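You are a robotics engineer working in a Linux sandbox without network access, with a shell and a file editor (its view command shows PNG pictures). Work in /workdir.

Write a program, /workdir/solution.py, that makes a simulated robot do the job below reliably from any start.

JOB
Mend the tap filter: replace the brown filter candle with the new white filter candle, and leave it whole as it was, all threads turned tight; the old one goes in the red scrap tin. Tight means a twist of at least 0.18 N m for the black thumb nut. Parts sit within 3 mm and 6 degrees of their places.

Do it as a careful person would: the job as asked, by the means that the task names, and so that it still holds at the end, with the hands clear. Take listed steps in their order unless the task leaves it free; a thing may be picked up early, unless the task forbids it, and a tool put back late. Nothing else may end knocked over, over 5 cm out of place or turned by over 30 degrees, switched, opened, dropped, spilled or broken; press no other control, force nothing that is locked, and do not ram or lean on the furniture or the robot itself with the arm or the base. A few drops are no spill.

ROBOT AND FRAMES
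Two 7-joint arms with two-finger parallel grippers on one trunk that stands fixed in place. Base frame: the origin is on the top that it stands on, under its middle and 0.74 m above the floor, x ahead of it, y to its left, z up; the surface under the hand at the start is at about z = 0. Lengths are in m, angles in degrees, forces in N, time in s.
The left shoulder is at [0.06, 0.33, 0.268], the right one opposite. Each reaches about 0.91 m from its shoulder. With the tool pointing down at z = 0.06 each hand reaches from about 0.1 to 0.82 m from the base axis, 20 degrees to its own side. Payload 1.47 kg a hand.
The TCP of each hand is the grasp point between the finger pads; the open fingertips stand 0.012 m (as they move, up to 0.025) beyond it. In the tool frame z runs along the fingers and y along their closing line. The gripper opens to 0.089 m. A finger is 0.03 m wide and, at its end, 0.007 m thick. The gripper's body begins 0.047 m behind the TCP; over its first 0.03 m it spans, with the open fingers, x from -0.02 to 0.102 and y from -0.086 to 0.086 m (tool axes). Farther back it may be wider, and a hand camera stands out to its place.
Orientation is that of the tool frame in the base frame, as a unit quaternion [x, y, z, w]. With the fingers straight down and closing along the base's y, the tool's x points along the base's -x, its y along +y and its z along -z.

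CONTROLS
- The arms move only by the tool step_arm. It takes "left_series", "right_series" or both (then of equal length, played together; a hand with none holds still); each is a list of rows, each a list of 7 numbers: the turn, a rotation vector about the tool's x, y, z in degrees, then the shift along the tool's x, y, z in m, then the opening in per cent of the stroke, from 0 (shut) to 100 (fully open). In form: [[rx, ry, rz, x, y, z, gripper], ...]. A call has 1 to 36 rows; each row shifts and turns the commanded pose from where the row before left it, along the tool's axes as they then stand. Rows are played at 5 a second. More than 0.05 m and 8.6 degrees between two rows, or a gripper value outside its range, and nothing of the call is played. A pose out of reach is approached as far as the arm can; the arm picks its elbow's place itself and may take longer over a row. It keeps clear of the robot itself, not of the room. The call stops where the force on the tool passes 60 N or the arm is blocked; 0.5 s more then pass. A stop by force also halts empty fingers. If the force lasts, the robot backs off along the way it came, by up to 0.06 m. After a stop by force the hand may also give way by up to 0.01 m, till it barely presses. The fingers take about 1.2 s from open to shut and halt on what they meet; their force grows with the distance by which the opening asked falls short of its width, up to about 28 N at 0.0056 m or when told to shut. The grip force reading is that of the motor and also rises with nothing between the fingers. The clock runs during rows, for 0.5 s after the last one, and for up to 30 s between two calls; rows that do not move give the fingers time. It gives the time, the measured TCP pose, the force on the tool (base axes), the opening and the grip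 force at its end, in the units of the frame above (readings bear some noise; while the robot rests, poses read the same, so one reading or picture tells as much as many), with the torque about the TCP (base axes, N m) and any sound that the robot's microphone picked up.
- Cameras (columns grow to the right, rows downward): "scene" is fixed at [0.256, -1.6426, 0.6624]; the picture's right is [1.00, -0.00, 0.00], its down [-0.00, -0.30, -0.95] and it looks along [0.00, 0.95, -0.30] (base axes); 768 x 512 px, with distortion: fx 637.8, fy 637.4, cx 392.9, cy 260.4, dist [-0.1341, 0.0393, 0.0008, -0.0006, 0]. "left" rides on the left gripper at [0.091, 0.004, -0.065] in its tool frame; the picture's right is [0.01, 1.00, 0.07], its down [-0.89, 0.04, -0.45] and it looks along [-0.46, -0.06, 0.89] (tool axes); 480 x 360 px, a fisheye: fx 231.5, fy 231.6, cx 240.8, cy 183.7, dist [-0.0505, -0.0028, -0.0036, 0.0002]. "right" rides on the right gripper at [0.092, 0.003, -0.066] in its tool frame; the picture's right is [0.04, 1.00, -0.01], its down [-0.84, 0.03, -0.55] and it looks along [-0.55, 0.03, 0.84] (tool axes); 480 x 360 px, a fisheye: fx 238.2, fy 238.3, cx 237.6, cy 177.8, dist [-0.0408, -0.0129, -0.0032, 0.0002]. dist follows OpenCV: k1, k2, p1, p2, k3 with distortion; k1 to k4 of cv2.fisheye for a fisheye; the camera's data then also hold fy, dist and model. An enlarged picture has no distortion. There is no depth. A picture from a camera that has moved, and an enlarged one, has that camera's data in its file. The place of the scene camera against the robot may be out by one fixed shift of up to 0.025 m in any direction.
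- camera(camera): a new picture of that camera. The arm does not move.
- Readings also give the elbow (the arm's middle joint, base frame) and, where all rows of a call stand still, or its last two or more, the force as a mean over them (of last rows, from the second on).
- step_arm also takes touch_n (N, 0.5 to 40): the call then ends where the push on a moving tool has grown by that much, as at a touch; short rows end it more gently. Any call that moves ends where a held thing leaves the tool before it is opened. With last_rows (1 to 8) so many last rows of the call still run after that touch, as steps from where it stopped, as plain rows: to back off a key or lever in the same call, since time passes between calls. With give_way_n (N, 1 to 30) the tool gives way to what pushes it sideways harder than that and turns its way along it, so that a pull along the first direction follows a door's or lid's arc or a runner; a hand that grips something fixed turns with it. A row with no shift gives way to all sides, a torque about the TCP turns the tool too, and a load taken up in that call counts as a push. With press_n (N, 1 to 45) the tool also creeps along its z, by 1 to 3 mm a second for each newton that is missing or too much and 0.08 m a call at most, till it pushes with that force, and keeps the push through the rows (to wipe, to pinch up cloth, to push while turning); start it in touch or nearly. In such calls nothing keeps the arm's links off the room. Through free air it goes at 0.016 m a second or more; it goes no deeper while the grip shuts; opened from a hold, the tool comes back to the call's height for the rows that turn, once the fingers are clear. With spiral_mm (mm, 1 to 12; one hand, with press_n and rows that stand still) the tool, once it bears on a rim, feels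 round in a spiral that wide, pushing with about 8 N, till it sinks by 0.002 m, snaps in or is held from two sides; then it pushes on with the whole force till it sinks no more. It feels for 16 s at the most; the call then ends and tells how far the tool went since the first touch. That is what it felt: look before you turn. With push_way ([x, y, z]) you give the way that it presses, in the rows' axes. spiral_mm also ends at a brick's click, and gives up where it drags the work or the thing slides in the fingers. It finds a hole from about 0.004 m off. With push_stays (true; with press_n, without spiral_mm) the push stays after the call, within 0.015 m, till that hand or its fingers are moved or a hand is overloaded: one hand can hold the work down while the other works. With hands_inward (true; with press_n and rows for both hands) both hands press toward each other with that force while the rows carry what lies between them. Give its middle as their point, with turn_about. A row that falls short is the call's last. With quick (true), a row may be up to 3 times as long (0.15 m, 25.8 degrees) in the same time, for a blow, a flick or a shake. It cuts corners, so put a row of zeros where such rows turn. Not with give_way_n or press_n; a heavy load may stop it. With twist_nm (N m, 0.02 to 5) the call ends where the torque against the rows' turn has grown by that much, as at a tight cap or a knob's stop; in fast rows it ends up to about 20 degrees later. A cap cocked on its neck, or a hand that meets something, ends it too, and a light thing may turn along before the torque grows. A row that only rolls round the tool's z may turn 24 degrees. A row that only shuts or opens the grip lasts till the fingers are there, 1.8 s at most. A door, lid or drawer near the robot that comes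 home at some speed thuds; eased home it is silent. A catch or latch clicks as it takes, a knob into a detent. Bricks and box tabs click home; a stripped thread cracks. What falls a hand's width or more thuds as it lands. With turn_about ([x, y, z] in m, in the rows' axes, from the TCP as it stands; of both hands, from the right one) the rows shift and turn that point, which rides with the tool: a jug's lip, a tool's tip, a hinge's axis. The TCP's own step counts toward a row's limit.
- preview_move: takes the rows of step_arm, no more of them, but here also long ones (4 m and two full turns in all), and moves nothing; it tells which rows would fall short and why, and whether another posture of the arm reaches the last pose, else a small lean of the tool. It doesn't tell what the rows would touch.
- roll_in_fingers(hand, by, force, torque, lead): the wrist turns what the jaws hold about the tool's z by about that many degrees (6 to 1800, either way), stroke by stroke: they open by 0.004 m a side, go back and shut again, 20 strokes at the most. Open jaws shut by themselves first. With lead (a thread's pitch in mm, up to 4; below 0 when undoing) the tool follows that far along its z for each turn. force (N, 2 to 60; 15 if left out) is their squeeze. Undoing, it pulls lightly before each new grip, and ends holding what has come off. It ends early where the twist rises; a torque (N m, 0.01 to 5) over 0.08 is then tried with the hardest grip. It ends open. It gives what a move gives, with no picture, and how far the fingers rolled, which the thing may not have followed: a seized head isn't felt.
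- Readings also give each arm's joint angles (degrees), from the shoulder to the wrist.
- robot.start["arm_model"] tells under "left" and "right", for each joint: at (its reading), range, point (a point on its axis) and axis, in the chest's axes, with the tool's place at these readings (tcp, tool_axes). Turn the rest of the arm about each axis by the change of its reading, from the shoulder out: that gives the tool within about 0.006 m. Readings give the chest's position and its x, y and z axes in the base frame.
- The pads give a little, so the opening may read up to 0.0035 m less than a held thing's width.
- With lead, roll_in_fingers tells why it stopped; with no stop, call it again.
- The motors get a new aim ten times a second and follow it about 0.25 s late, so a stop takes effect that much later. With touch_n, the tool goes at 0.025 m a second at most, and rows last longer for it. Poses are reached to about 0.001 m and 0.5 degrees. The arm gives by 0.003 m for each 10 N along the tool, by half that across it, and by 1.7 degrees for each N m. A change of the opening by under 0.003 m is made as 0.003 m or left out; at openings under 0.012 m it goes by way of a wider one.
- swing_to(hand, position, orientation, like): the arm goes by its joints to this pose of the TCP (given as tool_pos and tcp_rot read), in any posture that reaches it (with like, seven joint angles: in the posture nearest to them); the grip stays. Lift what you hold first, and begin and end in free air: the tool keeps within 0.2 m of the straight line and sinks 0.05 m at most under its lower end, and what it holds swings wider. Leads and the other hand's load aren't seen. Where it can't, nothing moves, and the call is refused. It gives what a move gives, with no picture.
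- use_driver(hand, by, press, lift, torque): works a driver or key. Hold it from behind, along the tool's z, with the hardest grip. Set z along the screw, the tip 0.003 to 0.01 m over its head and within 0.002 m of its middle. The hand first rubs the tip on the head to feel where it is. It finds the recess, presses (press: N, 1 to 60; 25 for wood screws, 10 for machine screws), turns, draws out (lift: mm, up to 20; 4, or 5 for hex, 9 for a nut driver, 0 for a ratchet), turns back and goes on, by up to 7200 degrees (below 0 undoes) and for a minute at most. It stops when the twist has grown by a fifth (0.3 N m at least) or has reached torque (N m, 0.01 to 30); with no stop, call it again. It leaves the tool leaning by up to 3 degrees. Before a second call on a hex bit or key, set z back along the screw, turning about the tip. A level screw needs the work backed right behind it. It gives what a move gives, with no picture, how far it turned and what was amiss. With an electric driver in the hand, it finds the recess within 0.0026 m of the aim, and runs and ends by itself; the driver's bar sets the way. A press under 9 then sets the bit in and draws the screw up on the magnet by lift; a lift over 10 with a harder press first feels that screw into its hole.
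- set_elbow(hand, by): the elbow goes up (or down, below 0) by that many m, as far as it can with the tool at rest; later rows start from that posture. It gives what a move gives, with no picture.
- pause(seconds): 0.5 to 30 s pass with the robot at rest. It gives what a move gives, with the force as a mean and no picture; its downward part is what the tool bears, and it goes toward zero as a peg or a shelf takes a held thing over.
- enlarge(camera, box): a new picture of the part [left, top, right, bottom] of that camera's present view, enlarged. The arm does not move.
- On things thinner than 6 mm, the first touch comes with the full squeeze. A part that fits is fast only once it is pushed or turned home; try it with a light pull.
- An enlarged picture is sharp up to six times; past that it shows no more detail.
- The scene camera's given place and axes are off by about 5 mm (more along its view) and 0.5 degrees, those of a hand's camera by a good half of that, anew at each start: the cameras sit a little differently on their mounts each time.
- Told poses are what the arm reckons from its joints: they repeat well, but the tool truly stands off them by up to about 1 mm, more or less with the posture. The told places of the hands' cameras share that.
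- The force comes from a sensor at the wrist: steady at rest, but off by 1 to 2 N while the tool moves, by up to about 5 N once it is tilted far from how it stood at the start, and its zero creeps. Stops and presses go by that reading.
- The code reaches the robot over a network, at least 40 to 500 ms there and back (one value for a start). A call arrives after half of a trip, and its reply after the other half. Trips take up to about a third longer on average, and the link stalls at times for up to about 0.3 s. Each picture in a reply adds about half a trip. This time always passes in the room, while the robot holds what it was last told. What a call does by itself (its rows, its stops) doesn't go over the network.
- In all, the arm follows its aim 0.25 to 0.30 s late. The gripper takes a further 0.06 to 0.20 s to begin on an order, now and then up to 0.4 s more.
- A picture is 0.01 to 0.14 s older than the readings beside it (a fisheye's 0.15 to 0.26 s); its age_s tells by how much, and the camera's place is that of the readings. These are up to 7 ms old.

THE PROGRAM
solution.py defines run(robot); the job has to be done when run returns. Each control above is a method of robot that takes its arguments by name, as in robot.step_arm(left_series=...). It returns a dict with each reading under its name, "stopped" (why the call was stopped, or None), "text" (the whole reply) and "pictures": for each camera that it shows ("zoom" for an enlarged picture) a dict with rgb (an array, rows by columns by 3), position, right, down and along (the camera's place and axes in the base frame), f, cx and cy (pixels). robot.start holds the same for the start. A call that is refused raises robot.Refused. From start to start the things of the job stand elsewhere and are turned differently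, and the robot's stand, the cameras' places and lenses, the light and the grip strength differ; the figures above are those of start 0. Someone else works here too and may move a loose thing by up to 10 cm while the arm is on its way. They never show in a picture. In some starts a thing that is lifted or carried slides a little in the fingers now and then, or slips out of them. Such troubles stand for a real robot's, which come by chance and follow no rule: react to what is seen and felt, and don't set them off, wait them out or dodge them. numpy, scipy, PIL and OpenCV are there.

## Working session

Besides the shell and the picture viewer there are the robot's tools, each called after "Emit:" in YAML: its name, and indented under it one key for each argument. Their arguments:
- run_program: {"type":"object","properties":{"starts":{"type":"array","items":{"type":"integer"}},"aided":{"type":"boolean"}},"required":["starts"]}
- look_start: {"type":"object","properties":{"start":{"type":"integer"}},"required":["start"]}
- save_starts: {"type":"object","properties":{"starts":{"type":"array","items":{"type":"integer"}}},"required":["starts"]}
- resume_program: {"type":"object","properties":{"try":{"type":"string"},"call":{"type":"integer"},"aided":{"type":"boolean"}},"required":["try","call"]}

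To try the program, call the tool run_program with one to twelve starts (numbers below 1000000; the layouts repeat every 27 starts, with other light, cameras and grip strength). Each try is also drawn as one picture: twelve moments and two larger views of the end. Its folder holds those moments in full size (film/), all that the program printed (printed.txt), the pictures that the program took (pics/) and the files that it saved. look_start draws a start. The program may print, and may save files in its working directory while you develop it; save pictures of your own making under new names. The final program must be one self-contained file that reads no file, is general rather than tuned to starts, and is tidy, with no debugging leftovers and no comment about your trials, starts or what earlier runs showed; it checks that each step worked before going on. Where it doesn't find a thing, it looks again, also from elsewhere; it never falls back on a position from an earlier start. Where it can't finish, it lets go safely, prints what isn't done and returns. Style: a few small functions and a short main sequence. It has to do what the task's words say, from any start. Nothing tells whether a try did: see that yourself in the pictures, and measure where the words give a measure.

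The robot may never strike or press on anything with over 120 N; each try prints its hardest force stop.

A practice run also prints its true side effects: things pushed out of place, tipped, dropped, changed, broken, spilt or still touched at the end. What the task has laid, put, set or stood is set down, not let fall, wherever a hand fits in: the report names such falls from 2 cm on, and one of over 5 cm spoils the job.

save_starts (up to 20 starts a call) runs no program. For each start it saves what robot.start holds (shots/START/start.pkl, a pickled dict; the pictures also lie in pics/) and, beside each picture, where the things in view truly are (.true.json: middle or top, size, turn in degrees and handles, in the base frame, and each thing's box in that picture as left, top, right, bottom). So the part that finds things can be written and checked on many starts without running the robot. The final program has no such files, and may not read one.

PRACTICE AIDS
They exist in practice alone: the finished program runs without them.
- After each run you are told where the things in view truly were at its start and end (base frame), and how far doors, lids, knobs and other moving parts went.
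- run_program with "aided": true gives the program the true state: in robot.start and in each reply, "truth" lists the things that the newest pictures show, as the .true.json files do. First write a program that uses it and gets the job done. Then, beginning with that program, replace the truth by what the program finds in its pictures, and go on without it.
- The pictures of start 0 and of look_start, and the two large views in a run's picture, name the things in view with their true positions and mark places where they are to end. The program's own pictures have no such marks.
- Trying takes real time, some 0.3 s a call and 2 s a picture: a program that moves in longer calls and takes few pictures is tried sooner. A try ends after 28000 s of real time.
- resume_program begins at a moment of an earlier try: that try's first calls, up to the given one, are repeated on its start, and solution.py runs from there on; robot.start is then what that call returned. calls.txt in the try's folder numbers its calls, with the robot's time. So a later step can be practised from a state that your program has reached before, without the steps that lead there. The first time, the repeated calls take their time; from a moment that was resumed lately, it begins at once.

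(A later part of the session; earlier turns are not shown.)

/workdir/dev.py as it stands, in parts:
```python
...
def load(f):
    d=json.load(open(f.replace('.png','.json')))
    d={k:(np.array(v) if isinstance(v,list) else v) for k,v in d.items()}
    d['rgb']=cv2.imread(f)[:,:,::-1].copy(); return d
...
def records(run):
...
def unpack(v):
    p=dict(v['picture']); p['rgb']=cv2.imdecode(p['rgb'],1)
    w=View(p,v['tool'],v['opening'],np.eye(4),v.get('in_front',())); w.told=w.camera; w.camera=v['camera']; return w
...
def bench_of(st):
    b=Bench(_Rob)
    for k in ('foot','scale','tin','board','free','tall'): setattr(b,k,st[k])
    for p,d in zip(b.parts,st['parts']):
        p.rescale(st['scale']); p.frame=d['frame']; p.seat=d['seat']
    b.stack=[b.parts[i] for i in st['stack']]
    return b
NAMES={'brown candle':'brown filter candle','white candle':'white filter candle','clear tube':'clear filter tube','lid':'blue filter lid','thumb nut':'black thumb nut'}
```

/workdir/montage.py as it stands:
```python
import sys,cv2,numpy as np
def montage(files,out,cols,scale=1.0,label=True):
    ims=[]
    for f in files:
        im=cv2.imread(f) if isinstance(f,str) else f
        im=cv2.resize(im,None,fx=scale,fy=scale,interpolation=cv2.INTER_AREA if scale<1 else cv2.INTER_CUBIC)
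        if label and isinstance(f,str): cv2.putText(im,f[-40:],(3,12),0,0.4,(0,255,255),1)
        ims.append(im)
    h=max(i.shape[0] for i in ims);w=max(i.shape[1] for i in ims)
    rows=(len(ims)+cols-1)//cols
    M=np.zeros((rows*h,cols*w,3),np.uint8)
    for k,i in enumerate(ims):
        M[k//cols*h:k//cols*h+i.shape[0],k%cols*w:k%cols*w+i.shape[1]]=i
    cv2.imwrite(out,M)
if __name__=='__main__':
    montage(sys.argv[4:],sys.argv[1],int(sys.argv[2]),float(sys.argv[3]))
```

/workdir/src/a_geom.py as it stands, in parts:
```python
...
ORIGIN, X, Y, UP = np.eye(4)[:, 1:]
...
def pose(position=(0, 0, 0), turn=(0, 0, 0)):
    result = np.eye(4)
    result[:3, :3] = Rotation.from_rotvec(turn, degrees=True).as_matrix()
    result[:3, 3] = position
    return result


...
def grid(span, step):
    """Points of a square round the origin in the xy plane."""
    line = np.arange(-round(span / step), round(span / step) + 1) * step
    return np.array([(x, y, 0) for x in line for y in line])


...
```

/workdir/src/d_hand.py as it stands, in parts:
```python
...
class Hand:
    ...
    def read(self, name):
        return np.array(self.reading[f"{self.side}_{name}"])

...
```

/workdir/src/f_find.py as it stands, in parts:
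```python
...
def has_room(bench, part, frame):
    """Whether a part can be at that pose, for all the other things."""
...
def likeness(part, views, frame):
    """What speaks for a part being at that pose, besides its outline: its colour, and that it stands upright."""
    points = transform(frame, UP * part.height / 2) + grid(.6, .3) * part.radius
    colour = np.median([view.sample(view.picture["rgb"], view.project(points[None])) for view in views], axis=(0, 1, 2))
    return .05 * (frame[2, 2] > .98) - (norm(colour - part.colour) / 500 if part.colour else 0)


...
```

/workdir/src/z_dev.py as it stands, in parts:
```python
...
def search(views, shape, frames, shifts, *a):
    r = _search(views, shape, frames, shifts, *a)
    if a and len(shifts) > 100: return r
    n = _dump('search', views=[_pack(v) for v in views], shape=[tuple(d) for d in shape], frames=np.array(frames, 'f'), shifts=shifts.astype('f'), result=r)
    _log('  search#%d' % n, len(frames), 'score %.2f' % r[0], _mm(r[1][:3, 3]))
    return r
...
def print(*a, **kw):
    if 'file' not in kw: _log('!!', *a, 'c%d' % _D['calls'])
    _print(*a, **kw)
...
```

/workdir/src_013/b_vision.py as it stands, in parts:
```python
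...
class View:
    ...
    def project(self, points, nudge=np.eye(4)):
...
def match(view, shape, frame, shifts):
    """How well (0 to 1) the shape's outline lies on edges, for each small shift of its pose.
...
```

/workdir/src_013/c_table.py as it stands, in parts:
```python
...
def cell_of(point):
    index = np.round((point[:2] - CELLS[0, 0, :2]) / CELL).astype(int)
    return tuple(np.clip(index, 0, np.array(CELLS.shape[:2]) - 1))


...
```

Emit:
run_program:
  starts: [24,23,6,13,15,16,10,30,38,39,52,46]
  aided: true

```text
start 24: the program ran to its end; ended at 1096 s after 514 calls; force stops 0; side effects: none; picture: runs/014_start24/film.png
truly, at the start (base frame, m): blue filter foot middle [0.27, -0.257, 0.084], turned 5.0 degrees; white filter candle middle [0.191, -0.029, 0.054], turned 112.0 degrees; clear filter tube middle [0.27, -0.257, 0.081], turned 5.0 degrees; blue filter lid middle [0.27, -0.257, 0.14], turned 5.0 degrees; black thumb nut middle [0.27, -0.257, 0.16], turned 5.0 degrees; brown filter candle middle [0.27, -0.257, 0.081], turned 5.0 degrees; scrap top [0.435, -0.445, 0.002], turned -48.0 degrees; tap filter leaflet middle [0.504, -0.01, 0.13], turned -52.0 degrees; red scrap tin middle [0.435, -0.445, 0.013], turned -48.0 degrees; candle board middle [0.212, -0.021, 0.011], turned -84.0 degrees
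truly, at the end (base frame, m): blue filter foot middle [0.27, -0.258, 0.084], turned 5.0 degrees; white filter candle middle [0.271, -0.258, 0.081], turned 68.0 degrees; clear filter tube middle [0.38, -0.401, 0.056], turned -124.0 degrees; blue filter lid middle [0.345, -0.14, 0.01], turned 109.0 degrees; black thumb nut middle [0.406, -0.255, 0.006], turned 51.0 degrees; brown filter candle middle [0.435, -0.446, 0.048], turned 5.0 degrees; scrap top [0.435, -0.445, 0.002], turned -48.0 degrees
truly, parts that move: brown gift mailer right inner wall turns from 90 (shut) to 0 (open) degrees: 0 at the start, 0 to 0 on the way, 0 at the end; brown gift mailer right outer wall turns from 90 (shut) to 0 (open) degrees: -0 at the start, -0 to -0 on the way, -0 at the end; brown gift mailer back wall turns from 90 (shut) to 0 (open) degrees: -0 at the start, -0 to -0 on the way, -0 at the end; brown gift mailer left outer wall turns from 90 (shut) to 0 (open) degrees: -0 at the start, -0 to -0 on the way, -0 at the end
Setback: the clear tube left the fingers.
Setback: the clear tube was not found.
Setback: the clear tube was not found.
Setback: the clear tube was not found.
Setback: the clear tube was not found.
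Setback: the clear tube was not found.
Setback: the clear tube was not found.
Setback: the clear tube was not found.
Setback: the clear tube was not found.
Setback: the clear tube was not found.
Not done: put on clear tube
Not done: put on lid
Not done: put on thumb nut
Not done: tighten
Not done: check filter

start 23: the program ran to its end; ended at 1346 s after 671 calls; force stops 0; side effects: tap filter leaflet on the floor; picture: runs/014_start23/film.png
truly, at the start (base frame, m): blue filter foot middle [0.379, 0.086, 0.087], turned -11.0 degrees; white filter candle middle [0.196, 0.049, 0.056], turned 60.0 degrees; clear filter tube middle [0.379, 0.086, 0.083], turned -11.0 degrees; blue filter lid middle [0.379, 0.086, 0.142], turned -11.0 degrees; black thumb nut middle [0.379, 0.086, 0.163], turned 130.0 degrees; brown filter candle middle [0.379, 0.086, 0.083], turned -11.0 degrees; scrap top [0.667, 0.013, 0.004], turned 7.0 degrees; tap filter leaflet middle [0.359, 0.358, 0.132], turned 4.0 degrees; red scrap tin middle [0.667, 0.013, 0.014], turned 7.0 degrees
truly, at the end (base frame, m): blue filter foot middle [0.384, 0.092, 0.087], turned 176.0 degrees; white filter candle middle [0.385, 0.091, 0.083], turned -129.0 degrees; clear filter tube middle [0.385, 0.092, 0.083], turned 5.0 degrees; blue filter lid middle [0.385, 0.092, 0.142], turned 127.0 degrees; black thumb nut middle [0.384, 0.092, 0.163], turned -107.0 degrees; brown filter candle middle [0.668, 0.013, 0.05], turned 137.0 degrees; scrap top [0.667, 0.013, 0.004], turned 7.0 degrees
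truly, parts that move: brown gift mailer right front ear turns from 90 (shut) to 0 (open) degrees: -0 at the start, -0 to -0 on the way, -0 at the end; brown gift mailer front wall turns from 90 (shut) to 0 (open) degrees: 0 at the start, 0 to 0 on the way, 0 at the end
Setback: the clear tube left the fingers.
Setback: the brown candle left the fingers.
Setback: the clear tube left the fingers.
Setback: the nut did not get tight.

start 6: the program ran to its end; ended at 1154 s after 537 calls; force stops 0; side effects: none; picture: runs/014_start6/film.png
truly, at the start (base frame, m): blue filter foot middle [0.207, -0.047, 0.075], turned -31.0 degrees; white filter candle middle [0.192, 0.121, 0.046], turned -178.0 degrees; clear filter tube middle [0.207, -0.047, 0.072], turned -31.0 degrees; blue filter lid middle [0.207, -0.047, 0.129], turned -31.0 degrees; black thumb nut middle [0.207, -0.047, 0.149], turned -31.0 degrees; brown filter candle middle [0.207, -0.047, 0.072], turned -31.0 degrees; scrap top [0.3, -0.317, -0.004], turned -74.0 degrees; tap filter leaflet middle [0.505, -0.038, 0.124], turned -78.0 degrees; red scrap tin middle [0.3, -0.317, 0.008], turned -74.0 degrees
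truly, at the end (base frame, m): blue filter foot middle [0.209, -0.05, 0.075], turned -29.0 degrees; white filter candle middle [0.209, -0.051, 0.072], turned 152.0 degrees; clear filter tube middle [0.209, -0.05, 0.072], turned -29.0 degrees; blue filter lid middle [0.209, -0.05, 0.129], turned 165.0 degrees; black thumb nut middle [0.295, -0.207, 0.003], turned 119.0 degrees; brown filter candle middle [0.302, -0.319, 0.04], turned -151.0 degrees; scrap top [0.3, -0.317, -0.004], turned -74.0 degrees; pink wrapped soap middle [0.069, 0.549, 0.002], turned 58.0 degrees
truly, parts that move: brown gift mailer right back ear turns from 90 (shut) to 0 (open) degrees: 0 at the start, 0 to 0 on the way, 0 at the end; brown gift mailer front wall turns from 90 (shut) to 0 (open) degrees: 0 at the start, 0 to 0 on the way, 0 at the end; brown gift mailer right front ear turns from 90 (shut) to 0 (open) degrees: -0 at the start, -0 to -0 on the way, -0 at the end
Setback: the thumb nut left the fingers.
Setback: the thumb nut left the fingers.
Setback: the thumb nut was not found.
Setback: the right hand did not get where it was sent.
Setback: the right hand did not get where it was sent.
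Setback: the right hand did not get where it was sent.
Setback: the right hand did not get where it was sent.
Setback: the right hand did not get where it was sent.
Setback: the right hand did not get where it was sent.
Setback: the right hand did not get where it was sent.
Setback: the right hand did not get where it was sent.
Not done: put on thumb nut
Not done: tighten
Not done: check filter

start 13: the program ran to its end; ended at 761 s after 438 calls; force stops 0; side effects: none; picture: runs/014_start13/film.png
truly, at the start (base frame, m): blue filter foot middle [0.416, 0.108, 0.087], turned -25.0 degrees; white filter candle middle [0.174, 0.038, 0.056], turned -8.0 degrees; clear filter tube middle [0.416, 0.108, 0.084], turned -25.0 degrees; blue filter lid middle [0.416, 0.108, 0.143], turned -25.0 degrees; black thumb nut middle [0.416, 0.108, 0.166], turned -140.0 degrees; brown filter candle middle [0.416, 0.108, 0.084], turned -25.0 degrees; scrap top [0.653, 0.138, 0.004], turned 25.0 degrees; tap filter leaflet middle [0.386, 0.39, 0.132], turned 11.0 degrees; candle board middle [0.211, 0.064, 0.013], turned 9.0 degrees
truly, at the end (base frame, m): blue filter foot middle [0.417, 0.111, 0.087], turned -24.0 degrees; white filter candle middle [0.417, 0.112, 0.084], turned 23.0 degrees; clear filter tube middle [0.416, 0.111, 0.084], turned 36.0 degrees; blue filter lid middle [0.417, 0.111, 0.143], turned -25.0 degrees; black thumb nut middle [0.417, 0.111, 0.164], turned -4.0 degrees; brown filter candle middle [0.654, 0.139, 0.05], turned 132.0 degrees; scrap top [0.653, 0.138, 0.004], turned 25.0 degrees; tap filter leaflet middle [0.386, 0.39, 0.132], turned 11.0 degrees
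truly, parts that move: brown gift mailer front wall turns from 90 (shut) to 0 (open) degrees: 0 at the start, 0 to 0 on the way, 0 at the end; brown gift mailer right front ear turns from 90 (shut) to 0 (open) degrees: -0 at the start, -0 to -0 on the way, -0 at the end
Setback: the thumb nut left the fingers.
Setback: the brown candle left the fingers.

start 15: the program ran to its end; ended at 814 s after 411 calls; force stops 0; side effects: none; picture: runs/014_start15/film.png
truly, at the start (base frame, m): blue filter foot middle [0.341, -0.338, 0.085], turned -21.0 degrees; white filter candle middle [0.185, -0.175, 0.055], turned -48.0 degrees; clear filter tube middle [0.341, -0.338, 0.082], turned -21.0 degrees; blue filter lid middle [0.341, -0.338, 0.14], turned -21.0 degrees; black thumb nut middle [0.341, -0.338, 0.161], turned 155.0 degrees; brown filter candle middle [0.341, -0.338, 0.082], turned -21.0 degrees; scrap top [0.564, -0.463, 0.004], turned -82.0 degrees; tap filter leaflet middle [0.564, -0.118, 0.132], turned -48.0 degrees; red scrap tin middle [0.564, -0.463, 0.015], turned -82.0 degrees; candle board middle [0.226, -0.171, 0.013], turned -55.0 degrees
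truly, at the end (base frame, m): blue filter foot middle [0.343, -0.341, 0.085], turned -20.0 degrees; white filter candle middle [0.185, -0.175, 0.055], turned -48.0 degrees; clear filter tube middle [0.343, -0.341, 0.082], turned -20.0 degrees; blue filter lid middle [0.343, -0.341, 0.14], turned -20.0 degrees; black thumb nut middle [0.312, -0.508, 0.012], turned 73.0 degrees; brown filter candle middle [0.343, -0.341, 0.082], turned -20.0 degrees; scrap top [0.564, -0.463, 0.004], turned -82.0 degrees
truly, parts that move: brown gift mailer back wall turns from 90 (shut) to 0 (open) degrees: -0 at the start, -0 to -0 on the way, -0 at the end; brown gift mailer front wall turns from 90 (shut) to 0 (open) degrees: 0 at the start, 0 to 0 on the way, 0 at the end
Setback: the thumb nut left the fingers.
Setback: the thumb nut was not found.
Setback: the thumb nut was not found.
Setback: the thumb nut was not found.
Setback: the thumb nut was not found.
Setback: the thumb nut was not found.
Setback: the thumb nut was not found.
Setback: the thumb nut is not where it was.
Setback: the thumb nut is not where it was.
Setback: the thumb nut was not found.
Not done: take off thumb nut
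Not done: take off lid
Not done: take off clear tube
Not done: scrap brown candle
Not done: put on white candle
Not done: put on clear tube
Not done: put on lid
Not done: put on thumb nut
Not done: tighten
Not done: check filter

start 16: the program ran to its end; ended at 871 s after 498 calls; force stops 0; side effects: none; picture: runs/014_start16/film.png
truly, at the start (base frame, m): blue filter foot middle [0.18, -0.01, 0.078], turned -75.0 degrees; white filter candle middle [0.292, 0.24, 0.048], turned -37.0 degrees; clear filter tube middle [0.18, -0.01, 0.075], turned -75.0 degrees; blue filter lid middle [0.18, -0.01, 0.134], turned -75.0 degrees; black thumb nut middle [0.18, -0.01, 0.156], turned -168.0 degrees; brown filter candle middle [0.18, -0.01, 0.075], turned -75.0 degrees; scrap top [0.279, -0.285, -0.005], turned -68.0 degrees; red scrap tin middle [0.279, -0.285, 0.006], turned -68.0 degrees; tap filter leaflet middle [0.587, -0.04, 0.123], turned -102.0 degrees; candle board middle [0.297, 0.192, 0.004], turned -73.0 degrees
truly, at the end (base frame, m): blue filter foot middle [0.183, -0.014, 0.078], turned -76.0 degrees; white filter candle middle [0.183, -0.014, 0.075], turned -82.0 degrees; clear filter tube middle [0.183, -0.014, 0.075], turned -16.0 degrees; blue filter lid middle [0.183, -0.013, 0.134], turned 179.0 degrees; black thumb nut middle [0.183, -0.014, 0.155], turned -101.0 degrees; brown filter candle middle [0.278, -0.286, 0.041], turned 0.0 degrees; scrap top [0.279, -0.285, -0.005], turned -68.0 degrees; pink wrapped soap middle [0.284, 0.573, 0.02], turned -113.0 degrees; folded red t-shirt middle [0.075, 0.694, 0.001], turned -93.0 degrees
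truly, parts that move: brown gift mailer front wall turns from 90 (shut) to 0 (open) degrees: 0 at the start, 0 to 0 on the way, 0 at the end; brown gift mailer left front ear turns from 90 (shut) to 0 (open) degrees: -0 at the start, -0 to -0 on the way, -0 at the end; brown gift mailer back wall turns from 90 (shut) to 0 (open) degrees: -0 at the start, -0 to -0 on the way, -0 at the end; brown gift mailer right back ear turns from 90 (shut) to 0 (open) degrees: 0 at the start, 0 to 0 on the way, 0 at the end; brown gift mailer left back ear turns from 90 (shut) to 0 (open) degrees: 0 at the start, 0 to 0 on the way, 0 at the end
Setback: the thumb nut left the fingers.
Setback: the thumb nut left the fingers.

start 10: the program ran to its end; ended at 549 s after 336 calls; force stops 0; side effects: none; picture: runs/014_start10/film.png
truly, at the start (base frame, m): blue filter foot middle [0.308, -0.293, 0.086], turned -97.0 degrees; white filter candle middle [0.283, -0.117, 0.056], turned -75.0 degrees; clear filter tube middle [0.308, -0.293, 0.083], turned -97.0 degrees; blue filter lid middle [0.308, -0.293, 0.141], turned -97.0 degrees; black thumb nut middle [0.308, -0.293, 0.162], turned -126.0 degrees; brown filter candle middle [0.308, -0.293, 0.083], turned -97.0 degrees; scrap top [0.513, -0.463, 0.004], turned -18.0 degrees; candle board middle [0.249, -0.089, 0.013], turned -63.0 degrees; tap filter leaflet middle [0.593, -0.049, 0.132], turned -43.0 degrees; red scrap tin middle [0.513, -0.463, 0.015], turned -18.0 degrees
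truly, at the end (base frame, m): blue filter foot middle [0.308, -0.294, 0.086], turned -97.0 degrees; white filter candle middle [0.309, -0.294, 0.083], turned -105.0 degrees; clear filter tube middle [0.309, -0.293, 0.083], turned -97.0 degrees; blue filter lid middle [0.308, -0.293, 0.141], turned -127.0 degrees; black thumb nut middle [0.308, -0.294, 0.161], turned -101.0 degrees; brown filter candle middle [0.513, -0.463, 0.049], turned -6.0 degrees; scrap top [0.513, -0.463, 0.004], turned -18.0 degrees
truly, parts that move: brown gift mailer lid turns from 90 (shut) to 0 (open) degrees: -0 at the start, -0 to -0 on the way, -0 at the end; brown gift mailer left lid wing turns from 90 (shut) to 0 (open) degrees: 0 at the start, 0 to 0 on the way, 0 at the end; brown gift mailer right outer wall turns from 90 (shut) to 0 (open) degrees: -0 at the start, -0 to -0 on the way, -0 at the end

start 30: the program ran to its end; ended at 644 s after 351 calls; force stops 0; side effects: none; picture: runs/014_start30/film.png
truly, at the start (base frame, m): blue filter foot middle [0.17, -0.036, 0.085], turned -132.0 degrees; white filter candle middle [0.238, 0.215, 0.054], turned -100.0 degrees; clear filter tube middle [0.17, -0.036, 0.081], turned -132.0 degrees; blue filter lid middle [0.17, -0.036, 0.14], turned -132.0 degrees; black thumb nut middle [0.17, -0.036, 0.16], turned -132.0 degrees; brown filter candle middle [0.17, -0.036, 0.081], turned -132.0 degrees; scrap top [0.204, -0.252, 0.003], turned -66.0 degrees; tap filter leaflet middle [0.531, -0.036, 0.131], turned -85.0 degrees; candle board middle [0.219, 0.19, 0.012], turned -79.0 degrees; red scrap tin middle [0.204, -0.252, 0.014], turned -66.0 degrees
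truly, at the end (base frame, m): blue filter foot middle [0.171, -0.038, 0.085], turned -133.0 degrees; white filter candle middle [0.171, -0.038, 0.081], turned -86.0 degrees; clear filter tube middle [0.171, -0.038, 0.081], turned -118.0 degrees; blue filter lid middle [0.172, -0.038, 0.14], turned 143.0 degrees; black thumb nut middle [0.171, -0.038, 0.16], turned -35.0 degrees; brown filter candle middle [0.203, -0.253, 0.048], turned 4.0 degrees; scrap top [0.204, -0.252, 0.003], turned -66.0 degrees; pink wrapped soap middle [0.149, 0.581, 0.009], turned -58.0 degrees

start 38: the program ran to its end; ended at 710 s after 365 calls; force stops 0; side effects: none; picture: runs/014_start38/film.png
truly, at the start (base frame, m): blue filter foot middle [0.255, -0.049, 0.085], turned -79.0 degrees; white filter candle middle [0.164, 0.148, 0.055], turned -124.0 degrees; clear filter tube middle [0.255, -0.049, 0.082], turned -79.0 degrees; blue filter lid middle [0.255, -0.049, 0.141], turned -79.0 degrees; black thumb nut middle [0.255, -0.049, 0.161], turned -79.0 degrees; brown filter candle middle [0.255, -0.049, 0.082], turned -79.0 degrees; scrap top [0.317, -0.227, 0.002], turned -71.0 degrees; tap filter leaflet middle [0.531, 0.043, 0.131], turned -74.0 degrees; candle board middle [0.173, 0.201, 0.011], turned -80.0 degrees; red scrap tin middle [0.317, -0.227, 0.014], turned -71.0 degrees
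truly, at the end (base frame, m): blue filter foot middle [0.256, -0.055, 0.085], turned -82.0 degrees; white filter candle middle [0.256, -0.054, 0.082], turned -127.0 degrees; clear filter tube middle [0.256, -0.054, 0.082], turned -83.0 degrees; blue filter lid middle [0.255, -0.054, 0.141], turned -37.0 degrees; black thumb nut middle [0.256, -0.055, 0.161], turned -127.0 degrees; brown filter candle middle [0.318, -0.228, 0.048], turned -125.0 degrees; scrap top [0.317, -0.226, 0.002], turned -71.0 degrees; pink wrapped soap middle [0.05, 0.643, 0.008], turned -76.0 degrees

start 39: the program ran to its end; ended at 617 s after 350 calls; force stops 4, the hardest at 135 N; side effects: none; picture: runs/014_start39/film.png
truly, at the start (base frame, m): blue filter foot middle [0.356, 0.079, 0.078], turned -144.0 degrees; white filter candle middle [0.466, 0.277, 0.049], turned -176.0 degrees; clear filter tube middle [0.356, 0.079, 0.075], turned -144.0 degrees; blue filter lid middle [0.356, 0.079, 0.131], turned -144.0 degrees; black thumb nut middle [0.356, 0.079, 0.152], turned -2.0 degrees; brown filter candle middle [0.356, 0.079, 0.075], turned -144.0 degrees; scrap top [0.144, -0.054, -0.001], turned -124.0 degrees; tap filter leaflet middle [0.543, -0.054, 0.128], turned -108.0 degrees; candle board middle [0.445, 0.297, 0.008], turned -115.0 degrees
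truly, at the end (base frame, m): blue filter foot middle [0.357, 0.079, 0.078], turned -144.0 degrees; white filter candle middle [0.357, 0.079, 0.075], turned 154.0 degrees; clear filter tube middle [0.357, 0.079, 0.075], turned -144.0 degrees; blue filter lid middle [0.357, 0.079, 0.131], turned -39.0 degrees; black thumb nut middle [0.357, 0.079, 0.15], turned 100.0 degrees; brown filter candle middle [0.143, -0.054, 0.043], turned -175.0 degrees; scrap top [0.144, -0.054, -0.001], turned -124.0 degrees

start 52: the program ran to its end; ended at 671 s after 345 calls; force stops 0; side effects: none; picture: runs/014_start52/film.png
truly, at the start (base frame, m): blue filter foot middle [0.494, -0.03, 0.081], turned 40.0 degrees; white filter candle middle [0.282, -0.05, 0.051], turned -61.0 degrees; clear filter tube middle [0.494, -0.03, 0.077], turned 40.0 degrees; blue filter lid middle [0.494, -0.03, 0.134], turned 40.0 degrees; black thumb nut middle [0.494, -0.03, 0.154], turned -134.0 degrees; brown filter candle middle [0.494, -0.03, 0.077], turned 40.0 degrees; scrap top [0.722, 0.038, 0.002], turned 12.0 degrees; tap filter leaflet middle [0.436, 0.366, 0.13], turned 9.0 degrees; candle board middle [0.231, -0.042, 0.01], turned 2.0 degrees
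truly, at the end (base frame, m): blue filter foot middle [0.495, -0.03, 0.081], turned 40.0 degrees; white filter candle middle [0.495, -0.031, 0.077], turned -77.0 degrees; clear filter tube middle [0.495, -0.03, 0.077], turned -6.0 degrees; blue filter lid middle [0.496, -0.03, 0.134], turned 160.0 degrees; black thumb nut middle [0.495, -0.03, 0.153], turned -147.0 degrees; brown filter candle middle [0.725, 0.038, 0.046], turned 39.0 degrees; scrap top [0.722, 0.038, 0.002], turned 12.0 degrees
truly, parts that move: brown gift mailer right outer wall turns from 90 (shut) to 0 (open) degrees: -0 at the start, -0 to -0 on the way, -0 at the end; brown gift mailer left outer wall turns from 90 (shut) to 0 (open) degrees: -0 at the start, -0 to -0 on the way, -0 at the end; brown gift mailer left wall top turns from 90 (shut) to 0 (open) degrees: 0 at the start, 0 to 0 on the way, 0 at the end; brown gift mailer left inner wall turns from 90 (shut) to 0 (open) degrees: 0 at the start, 0 to 0 on the way, 0 at the end

start 46: the program ran to its end; ended at 590 s after 345 calls; force stops 0; side effects: none; picture: runs/014_start46/film.png
truly, at the start (base frame, m): blue filter foot middle [0.311, -0.273, 0.077], turned -37.0 degrees; white filter candle middle [0.169, -0.028, 0.047], turned 17.0 degrees; clear filter tube middle [0.311, -0.273, 0.074], turned -37.0 degrees; blue filter lid middle [0.311, -0.273, 0.132], turned -37.0 degrees; black thumb nut middle [0.311, -0.273, 0.155], turned 152.0 degrees; brown filter candle middle [0.311, -0.273, 0.074], turned -37.0 degrees; scrap top [0.534, -0.394, -0.006], turned -10.0 degrees; tap filter leaflet middle [0.564, 0.007, 0.123], turned -50.0 degrees; red scrap tin middle [0.534, -0.394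, 0.005], turned -10.0 degrees
truly, at the end (base frame, m): blue filter foot middle [0.31, -0.283, 0.077], turned -42.0 degrees; white filter candle middle [0.311, -0.283, 0.074], turned -33.0 degrees; clear filter tube middle [0.311, -0.283, 0.074], turned -41.0 degrees; blue filter lid middle [0.311, -0.283, 0.132], turned -42.0 degrees; black thumb nut middle [0.31, -0.283, 0.153], turned 167.0 degrees; brown filter candle middle [0.535, -0.393, 0.04], turned -48.0 degrees; scrap top [0.534, -0.394, -0.006], turned -10.0 degrees
truly, parts that move: brown gift mailer right wall top turns from 90 (shut) to 0 (open) degrees: 0 at the start, 0 to 0 on the way, 0 at the end; brown gift mailer right outer wall turns from 90 (shut) to 0 (open) degrees: -0 at the start, -0 to -0 on the way, -0 at the end; brown gift mailer right inner wall turns from 90 (shut) to 0 (open) degrees: 0 at the start, 0 to 0 on the way, 0 at the end
```

```bash
cd /workdir && grep -nE 'passed its limit|^## ' runs/014_start39/log.txt | sed -E 's/ STOP.*limit/ LIMIT/' | cut -c1-190 | grep -B1 LIMIT; n=$(grep -n 'passed its limit' runs/014_start39/log.txt | head -1 | cut -d: -f1); sed -n "1,${n}p" runs/014_start39/log.txt | grep -E 'press_n' | tail -1 | cut -c1-200; echo; sed -n '/## tighten/,$p' runs/014_start23/log.txt | grep -E '^ +c[0-9]| T |^#' | head -22 | sed -E 's/ STOP.*/ STOP/; s/, / /g' | cut -c1-160
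```

```text
2:## survey c0 t0
6:   c4 t9 r swing 0 [0.4066, -0.5805, 0.3809] h-184 l0.4 F [3.5, 3.1, -0.5] Tz 0.14 w 0.0886 j [-21, -9, -13, 102, -2, 87, -29] LIMIT at 108 N (the readings are from after the stop); the co
19:## touch_table c17 t28
20:   c18 t37 r swing 0 [0.3847, -0.5373, 0.3831] h-179 l4.8 F [1.0, 2.2, 0.9] Tz 0.08 w 0.0889 j [-19, -15, -13, 106, 1, 91, -32] LIMIT at 135 N (the readings are from after the stop); the 
--
91:## take_off thumb nut c90 t180
96:   c93 t189 r swing 0 [0.351, -0.5792, 0.3742] h-210 l1.4 F [1.4, 7.0, 1.5] Tz 0.09 w 0.0036 j [-26, -18, -13, 110, -3, 87, -7] LIMIT at 80 N (the readings are from after the stop); the c
--
456:## check_filter c333 t583
462:   c338 t594 r swing 0 [0.3492, -0.5835, 0.3722] h-213 l0.4 F [-0.7, 0.3, -0.2] Tz 0.0 w 0.0 j [-28, -18, -11, 111, -3, 87, -5] LIMIT at 79 N (the readings are from after the stop); the 

## tighten c493 t926
   c494 t927 l step_ 3 [0.3793 0.0879 0.2182] h-150 l0.2 F [0.1 0.0 -0.5] Tz 0.02 w 0.0452 j [-80 24 124 131 -22 64 85] 
  T black thumb nut [0.379 0.089 0.211] -> [0.379 0.088 0.17] yaw -93.0 tilt 0
# steady right hand left hand c497 t928
   c498 t931 r swing 0 [0.3338 -0.2686 0.3682] h-214 l0.0 F [0.4 -0.7 0.3] Tz -0.02 w 0.0548 j [-1 -38 9 126 6 91 40] 
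   c499 t936 r step_ 13 [0.334 -0.0522 0.1714] h-197 l39.8 F [0.5 -2.5 1.1] Tz 0.1 w 0.0 j [38 -25 5 161 70 22 -2] 
   c503 t941 r step_ 12 [0.3603 0.035 0.0647] h-197 l39.8 F [0.4 -2.4 0.6] Tz 0.09 w 0.0 j [45 11 7 139 119 15 -48] 
   c504 t942 r step_ 1 [0.3605 0.0349 0.0647] h-197 l39.8 F [0.4 -2.4 0.7] Tz 0.08 w 0.0 j [45 11 7 139 119 15 -48] 
   c505 t944 r step_ 13 ('touch_n' 4) [0.3608 0.0344 0.0531] h-197 l39.8 F [0.0 -2.5 1.5] Tz 0.07 w 0.0 j [45 13 6 138 122 16 -52] STOP
   c506 t946 r step_ 6 ('press_n' 20) [0.361 0.0345 0.0529] h-197 l40.5 F [-5.6 -9.0 20.8] Tz 0.11 w 0.0 j [45 13 6 138 123 16 -53] 
   c507 t947 l step_ 1 [0.3794 0.0881 0.2183] h-150 l0.3 F [0.0 -0.1 -0.5] Tz 0.01 w 0.0452 j [-80 24 124 131 -22 64 85] 
   c508 t950 l step_ 8 ('touch_n' 4) [0.3793 0.0883 0.1819] h-150 l0.3 F [0.0 0.1 -0.5] Tz 0.02 w 0.0452 j [-78 21 119 135 -22 58 85] 
   c509 t951 l step_ 1 [0.3792 0.0882 0.1821] h-150 l0.3 F [0.1 0.1 -0.4] Tz 0.02 w 0.0332 j [-78 21 119 135 -22 58 85] 
   c510 t952 l step_ 3 [0.3795 0.0883 0.1828] h-89 l0.3 F [0.3 0.1 -0.3] Tz 0.02 w 0.0332 j [-90 16 129 135 -15 56 140] 
   c511 t954 l step_ 1 [0.3802 0.088 0.1822] h-90 l0.3 F [3.0 -0.2 -0.4] Tz 0.0 w 0.0252 j [-90 16 129 135 -15 56 139] 
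   c512 t955 l step_ 1 [0.3803 0.088 0.1821] h-90 l0.2 F [1.0 -0.1 -0.4] Tz -0.01 w 0.0252 j [-89 16 129 135 -15 56 139] 
   c513 t958 l step_ 13 ('twist_nm' 0.12) [0.3811 0.0895 0.1804] h-17 l0.5 F [2.2 1.0 -0.5] Tz 0.0 w 0.0252 j [-51 64 108 131 -59 86 -115] STOP
   c514 t959 l step_ 1 [0.3801 0.089 0.1802] h-17 l0.5 F [0.1 -0.1 -0.7] Tz 0.02 w 0.034 j [-51 64 108 131 -59 86 -114]  EXTRA heard: thud thud hardest press of
   c515 t962 l step_ 8 [0.3801 0.0889 0.1824] h-193 l0.5 F [-0.2 0.5 -0.3] Tz 0.0 w 0.034 j [-71 27 114 134 -29 60 48]  EXTRA hardest press of base trunk or arm
   c516 t963 l step_ 1 [0.3802 0.0894 0.1828] h-193 l0.5 F [-1.5 3.2 1.0] Tz 0.01 w 0.0256 j [-71 27 114 134 -29 60 47]  EXTRA hardest press of base trunk or ar
   c517 t964 l step_ 1 [0.3802 0.0894 0.1828] h-193 l0.5 F [0.1 0.6 -0.3] Tz 0.03 w 0.0256 j [-72 27 114 134 -29 60 48]  EXTRA hardest press of base trunk or ar
   c518 t972 l step_ 36 ('twist_nm' 0.3) [0.3807 0.09 0.1823] h-262 l0.5 F [3.3 0.6 -0.9] Tz 0.04 w 0.0256 j [-61 42 108 133 -43 69 -12]  EXTRA hardest press of
```

```bash
cd /workdir && sed -n 3,8p runs/014_start39/log.txt | cut -c1-140; grep -h -E ' r swing' runs/009_start12/log.txt | head -2 | cut -c1-140; grep -lE 'swing.*limit' runs/*/log.txt | tr '\n' ' '; grep -l 'hardest press of' runs/*/log.txt | tr '\n' ' '; ls runs/014_start39/film | head -3; python3 - <<'E'
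import cv2,glob,numpy as np
f=sorted(glob.glob('/workdir/runs/014_start39/film/*.png'))
a=cv2.imread(f[1]); b=cv2.imread(sorted(glob.glob('/workdir/runs/009_start12/film/*.png'))[1])
cv2.imwrite('/workdir/v/a.png',np.hstack([cv2.resize(x,(640,int(640*x.shape[0]/x.shape[1]))) for x in (a,b)]))
E
```

```text
   c1 t1 l step_ 1 [0.3074, 0.2427, 0.3801] h0 l0.0 F [0.0, 0.3, 0.0] Tz 0.0 w 0.0889 j [54, -44, -20, 126, -14, 97, -142] 
   c2 t5 l swing 0 [0.2698, 0.6944, 0.3681] h-120 l0.1 F [-0.3, 0.4, -0.2] Tz -0.01 w 0.0889 j [-42, -11, -16, 105, -3, 86, 3] 
   c3 t6 r step_ 1 [0.39, -0.0264, 0.4144] h0 l0.3 F [0.0, -0.2, -0.1] Tz 0.0 w 0.0889 j [38, -4, 4, 90, 0, 93, -138] 
   c4 t9 r swing 0 [0.4066, -0.5805, 0.3809] h-184 l0.4 F [3.5, 3.1, -0.5] Tz 0.14 w 0.0886 j [-21, -9, -13, 102, -2, 87, -29] STOP ght hand
   c5 t12 l swing 0 [0.4797, 0.0493, 0.4196] h15 l0.3 F [-0.1, -0.3, -0.1] Tz 0.0 w 0.0889 j [27, 9, 8, 74, -2, 97, -130] 
   c8 t15 l swing 0 [0.2801, 0.1201, 0.4195] h20 l14.8 F [0.0, -0.1, 0.1] Tz -0.01 w 0.0889 j [39, -24, -4, 108, 11, 104, -123] 
   c4 t10 r swing 0 [0.2, -0.5722, 0.3673] h-240 l0.2 F [-0.1, 0.1, 0.1] Tz 0.0 w 0.0888 j [-44, -39, -10, 127, -7, 91, 8] 
   c12 t23 r swing 0 [0.4801, -0.2782, 0.4203] h-170 l19.6 F [-0.5, 0.1, 0.6] Tz 0.0 w 0.0888 j [-16, -26, 17, 116, 11, 70, -12] 
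runs/014_start39/log.txt runs/014_start23/log.txt 00_0s.png
01_26s.png
02_64s.png
```

View /workdir/v/a.png

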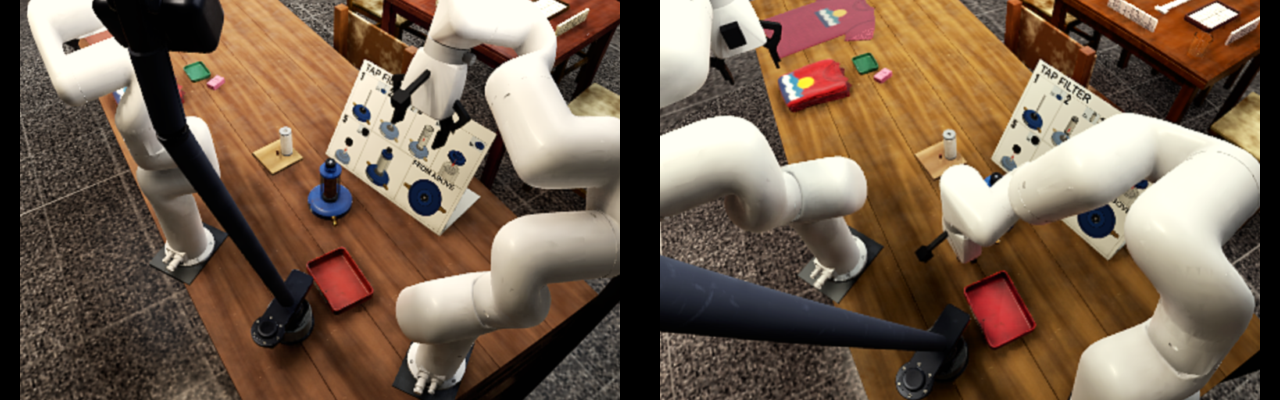

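```bash
cd /workdir && python3 - <<'E'
import cv2,glob,numpy as np,re,pickle
ok=set()
for f in glob.glob('runs/*/log.txt'):
    if re.search(r'r swing 0 \[0\.2[67]\d*, -0\.69',open(f).read()): ok.add(int(f.split('start')[1].split('/')[0])%27)
print('rest .42 ok',sorted(ok),'untested',sorted(set(range(27))-ok))
from dev import *
R=records('014_start39'); v=[unpack(x) for x in R[1]['views']] if 'views' in R[1] else None
s=pickle.load(open('shots/12/start.pkl','rb'))
print(s['pictures']['scene']['position'],s['pictures']['scene']['along'])
cv2.imwrite('v/a.png',np.hstack([cv2.resize(s['pictures']['scene']['rgb'][:,:,::-1],(540,360))]+[x.picture['rgb'][:,:,::-1] for x in v[2:4]]))
E
```

```text
rest .42 ok [0, 1, 2, 3, 4, 5, 6, 7, 8, 9, 10, 11, 13, 14, 15, 16, 17, 18, 19, 20, 21, 22, 23, 24, 25, 26] untested [12]
[-0.1162 -0.1607  0.8474] [ 0.4772  0.2807 -0.8327]
```

View /workdir/v/a.png

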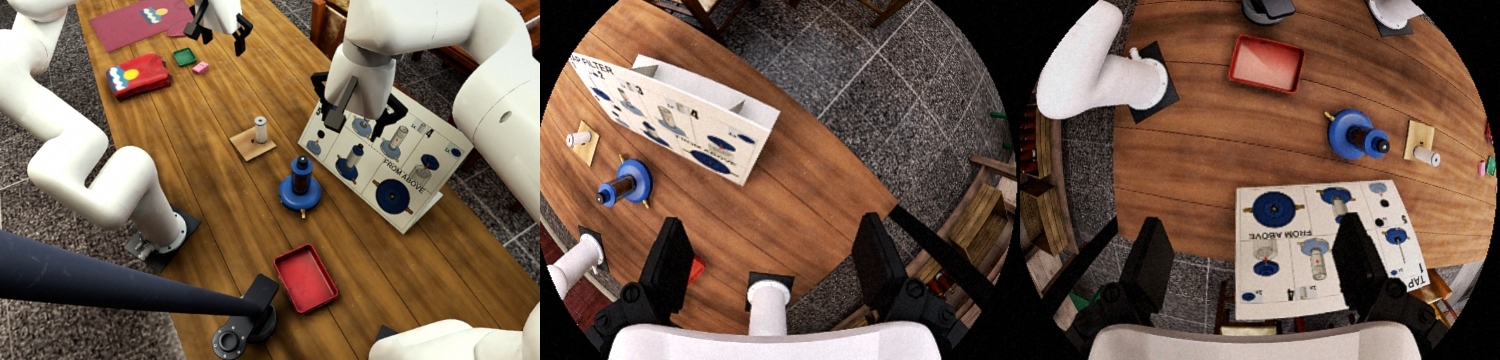

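```bash
cd /workdir && python3 - <<'E'
import glob,re
ok=set()
for f in sorted(glob.glob('runs/*/log.txt')):
    s=open(f).read()
    near=bool(re.search(r'r swing 0 \[0\.(2|19|20)\d*, -0\.57',s))
    if near: ok.add(int(f.split('start')[1].split('/')[0])%27)
    m=[l for l in s.split('\n') if 'other arm' in l or 'REFUSED' in l]
    if m: print(f[5:-8],'.28' if near else '.42',len(m),re.sub(r' F .*?EXTRA.*\(','(',m[0])[:150])
print(sorted(ok))
E
grep -h -m1 'hardest press' runs/014_start23/log.txt | sed 's/.*EXTRA//' | cut -c1-300; grep -E '^ +c[0-9]+ t[0-9]+ l ' runs/014_start23/log.txt | awk '{c=substr($1,2)+0; if (c>440 && c<495) print}' | grep -vE 'step_ [12] |touch_n' | sed -E 's/ F .* j / j /; s/, / /g' | cut -c1-110
```

```text
009_start0 .28 26    c26 t62 l step_ 25 [0.1455, -0.1514, 0.1306] h-225 l0.3(row 3: the arm would meet the other arm; short by 0.03 m and 0.0 degrees)
009_start2 .28 26    c26 t56 l step_ 24 [0.1336, -0.1609, 0.0944] h-210 l0.3(row 2: the arm would meet the other arm; short by 0.02 m and 0.0 degrees)
009_start21 .28 1    c101 t161 l step_ 17 [0.2389, -0.288, 0.2442] h66 l0.2(row 17: the arm would meet the other arm; short by 0.031 m and 0.0 degrees)
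009_start3 .28 14    c196 t416 l step_ 22 [0.1953, -0.2222, 0.2691] h73 l35.1(row 16: the arm would meet the other arm; short by 0.026 m and 0.0 degrees)
010_start21 .42 27    c38 t71 l step_ 13 [0.2789, -0.2482, 0.2146] h15 l3.7(row 9: the arm would meet the other arm; short by 0.0 m and 7.0 degrees)
010_start3 .42 1    c171 t382 r step_ 13 [0.1507, 0.1237, 0.2102] h-88 l13.2(row 6: the arm would meet the other arm; short by 0.0 m and 8.0 degrees)
012_start20 .42 2    c241 t495 r step_ 18 [0.145, 0.1571, 0.1573] h84 l0.5(row 17: the arm would meet the other arm; short by 0.036 m and 1.0 degrees)
013_start17 .42 1    c201 t403 l step_ 25 [0.1957, -0.1951, 0.1676] h-175 l0.5(row 25: the arm would meet the other arm; short by 0.017 m and 8.0 degrees)
[0, 1, 2, 3, 7, 12, 15, 16, 18, 21, 23, 25]
 the left upper arm leant on something, up to 67 N hardest press of base, trunk or arm so far: 50 N
   c446 t863 l step_ 3 [0.3787 0.0891 0.2192] h-240 l0.1 j [-64 40 114 130 -38 73 8] 
   c447 t866 l step_ 11 [0.3796 -0.0503 0.0954] h-270 l0.4 j [-15 43 74 117 -49 60 -7] 
   c456 t877 l step_ 4 [0.3809 -0.0504 0.0738] h-270 l0.5 j [-14 44 71 118 -52 57 -5] 
   c457 t881 l step_ 13 [0.3802 0.0884 0.2533] h-225 l0.2 j [-68 36 118 125 -32 76 19] 
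   c471 t900 l step_ 12 [0.5147 0.0862 0.0644] h-180 l0.4 j [-23 37 56 115 -41 51 56] 
   c480 t910 l step_ 4 [0.5154 0.0862 0.0625] h-180 l0.3 j [-24 37 56 115 -41 50 56] 
   c481 t913 l step_ 12 [0.3796 0.0883 0.2358] h-165 l0.3 j [-79 26 124 129 -23 68 72] 
   c494 t927 l step_ 3 [0.3793 0.0879 0.2182] h-150 l0.2 j [-80 24 124 131 -22 64 85] 
```

```bash
cd /workdir && cat > jstat.py <<'E'
import glob,re,sys,numpy as np
for f in sorted(sum((glob.glob(f'runs/{p}*/log.txt') for p in sys.argv[1:]),[])):
    out=[]; cur=None; J={'l':[],'r':[]}
    for l in open(f):
        if l.startswith('## ') and 'measure' not in l: cur=[0]; out.append(cur)
        m=re.match(r' +c\d+ t\d+ (.) .* j \[([^\]]*)\]',l)
        if m and cur: j=[int(x) for x in m[2].split(',')]; cur.append(j[2]); J[m[1]].append(j)
    print(f[5:-8].replace('_start','.'),*[max(c,key=abs) for c in out],'|',*['%s j1 %d..%d j2<%d'%(k,*np.array(v)[:,0][[np.array(v)[:,0].argmin(),np.array(v)[:,0].argmax()]],np.array(v)[:,1].max()) for k,v in J.items()])
E
python3 jstat.py 014 010
```

```text
010.0 27 17 54 23 13 46 -18 20 21 27 27 46 -16 | l j1 -42..60 j2<44 r j1 -56..58 j2<11
010.10 22 -1 49 10 24 47 23 43 33 56 54 50 -16 | l j1 -42..66 j2<35 r j1 -69..39 j2<12
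010.11 -22 13 61 21 -16 39 29 30 54 39 43 29 27 -33 -15 | l j1 -42..79 j2<27 r j1 -43..91 j2<23
010.14 29 -8 50 12 20 14 -39 26 8 21 14 33 8 -16 -16 | l j1 -43..78 j2<25 r j1 -59..44 j2<20
010.17 -22 -2 34 14 12 49 56 58 34 31 30 55 -17 | l j1 -42..47 j2<36 r j1 -41..62 j2<22
010.2 -22 14 59 21 17 57 -84 -26 -26 -79 -53 -59 -31 | l j1 -42..57 j2<9 r j1 -42..121 j2<25
010.21 28 24 41 52 46 46 -46 -68 -45 -22 19 19 19 19 19 19 19 19 19 19 -17 -17 -17 | l j1 -42..91 j2<42 r j1 -60..92 j2<-5
010.3 -26 20 56 12 44 50 -79 -84 -53 -72 -76 -64 -61 -38 | l j1 -43..72 j2<9 r j1 -42..172 j2<38
010.4 21 -2 45 10 -8 28 33 46 42 29 124 60 -15 | l j1 -42..65 j2<38 r j1 -89..39 j2<11
010.5 30 0 59 16 25 18 -28 13 -13 9 -13 39 -16 | l j1 -42..95 j2<21 r j1 -56..64 j2<16
010.8 -34 -16 -15 18 31 16 31 28 46 60 44 67 68 74 -17 | l j1 -42..41 j2<25 r j1 -44..63 j2<38
010.9 29 0 58 13 24 42 48 95 44 -114 | l j1 -42..55 j2<11 r j1 -54..137 j2<18
014.10 22 -7 49 18 7 24 13 28 15 33 33 50 -16 | l j1 -42..62 j2<34 r j1 -54..39 j2<11
014.13 -34 -18 -51 -35 24 23 35 18 -40 -24 -18 -14 -8 -16 -16 | l j1 -43..84 j2<41 r j1 -42..89 j2<38
014.15 30 41 49 52 43 51 | l j1 -42..70 j2<40 r j1 -94..39 j2<10
014.16 -23 46 65 114 58 46 29 32 19 20 -6 -46 -5 52 21 | l j1 -61..67 j2<45 r j1 -42..69 j2<39
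014.23 31 -17 17 -16 20 61 -15 54 31 44 64 122 118 124 146 29 21 | l j1 -90..64 j2<72 r j1 -42..59 j2<46
014.24 31 -4 -48 -50 6 -32 -28 16 51 | l j1 -42..125 j2<36 r j1 -112..52 j2<5
014.30 -34 16 61 -22 20 26 66 144 144 140 140 147 142 | l j1 -42..68 j2<9 r j1 -75..64 j2<82
014.38 -43 13 60 -16 -11 4 -13 49 17 -16 -12 44 -16 | l j1 -42..71 j2<30 r j1 -42..80 j2<23
014.39 -20 -13 113 43 -30 -30 -23 -37 -24 -12 -27 113 42 | l j1 -42..82 j2<22 r j1 -52..39 j2<-4
014.46 29 14 51 -16 8 19 7 32 12 13 11 42 -16 | l j1 -42..61 j2<32 r j1 -56..41 j2<13
014.52 -35 2 -34 18 28 25 39 30 18 27 14 41 28 | l j1 -42..67 j2<28 r j1 -42..65 j2<53
014.6 -32 18 62 41 67 47 26 24 64 36 23 68 | l j1 -43..80 j2<32 r j1 -43..105 j2<20
```

```bash
cd /workdir && for s in 24 15 6; do grep -B1 -E 'SOUGHT' runs/014_start$s/log.txt | grep SOUGHT | tail -3 | cut -c4-110 | head -2; done;  grep -B2 'did not get where' runs/014_start6/log.txt | grep EXTRA | head -3 | sed -E 's/ F .* j / j /; s/EXTRA.*can: //' | cut -c1-220; cat > t22.py <<'E'
from dev import *
rows=[]
for s,k in ((24,0),(15,0),(6,1)):
    R=records(f'014_start{s}'); r=[r for r in R if r['kind']=='seek'][k]
    st=[x for x in R if x['kind']=='state' and x['n']<r['n']][-1]['state']; b=bench_of(st); p=b.parts[r['part']]
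    if p in b.stack: b.stack.remove(p)
    p.frame=pose(r['place']); T=r['truth'][NAMES[p.name]]; views=[unpack(v) for v in r['views']]
    sc,fr=search(views,p.shape,[pose(T['centre'],UP*h)@pose(turn=Y*T['tilt'])@pose(-UP*p.height/2) for h in range(0,360,6)],grid(.003,.001),3)
    fits=[x for x in R if x['kind']=='fit' and x['n']<r['n']][-61:]; f=max(fits,key=lambda x:x['result'][3])
    print(s,T['centre'],T['tilt'],'score %.2f like %.2f'%(sc,likeness(p,views,fr)),has_room(b,p,fr),'tall',b.tall[cell_of(fr[:3,3])],'stage2 at',f['result'][0][:3,3].round(3),'%.2f'%f['result'][3])
    for v in views[1:3]:
        c=np.clip(v.project(np.array(T['centre'])).astype(int),75,v.size-75)
        rows.append(cv2.resize(v.picture['rgb'][c[1]-75:c[1]+75,c[0]-75:c[0]+75,::-1],(230,230)))
cv2.imwrite('v/a.png',np.hstack(rows))
E
python3 t22.py
```

```text
SOUGHT clear tube #1490 true [0.38, -0.401, 0.056] tilt 91 from place 0.079 foot 0.181 tin 0.070
SOUGHT clear tube #1649 true [0.38, -0.401, 0.056] tilt 91 from place 0.079 foot 0.181 tin 0.070
SOUGHT thumb nut #1276 true [0.312, -0.508, 0.012] tilt 49 from place 0.051 foot 0.170 tin 0.254
SOUGHT thumb nut #1438 true [0.312, -0.508, 0.012] tilt 49 from place 0.001 foot 0.171 tin 0.254
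SOUGHT thumb nut #1341 true [0.295, -0.207, 0.003] tilt 49 from place 0.133 foot 0.179 tin 0.112
SOUGHT thumb nut #1464 true [0.295, -0.207, 0.003] tilt 49 from place 0.133 foot 0.178 tin 0.112
24 [0.38, -0.401, 0.056] 91 score 0.82 like 0.00 True tall False stage2 at [ 0.268 -0.252  0.029] 0.27
15 [0.312, -0.508, 0.012] 49 score 0.66 like -0.05 True tall False stage2 at [ 0.311 -0.51  -0.   ] 0.54
6 [0.295, -0.207, 0.003] 49 score 0.64 like -0.06 True tall False stage2 at [ 0.291 -0.203 -0.003] 0.43
```

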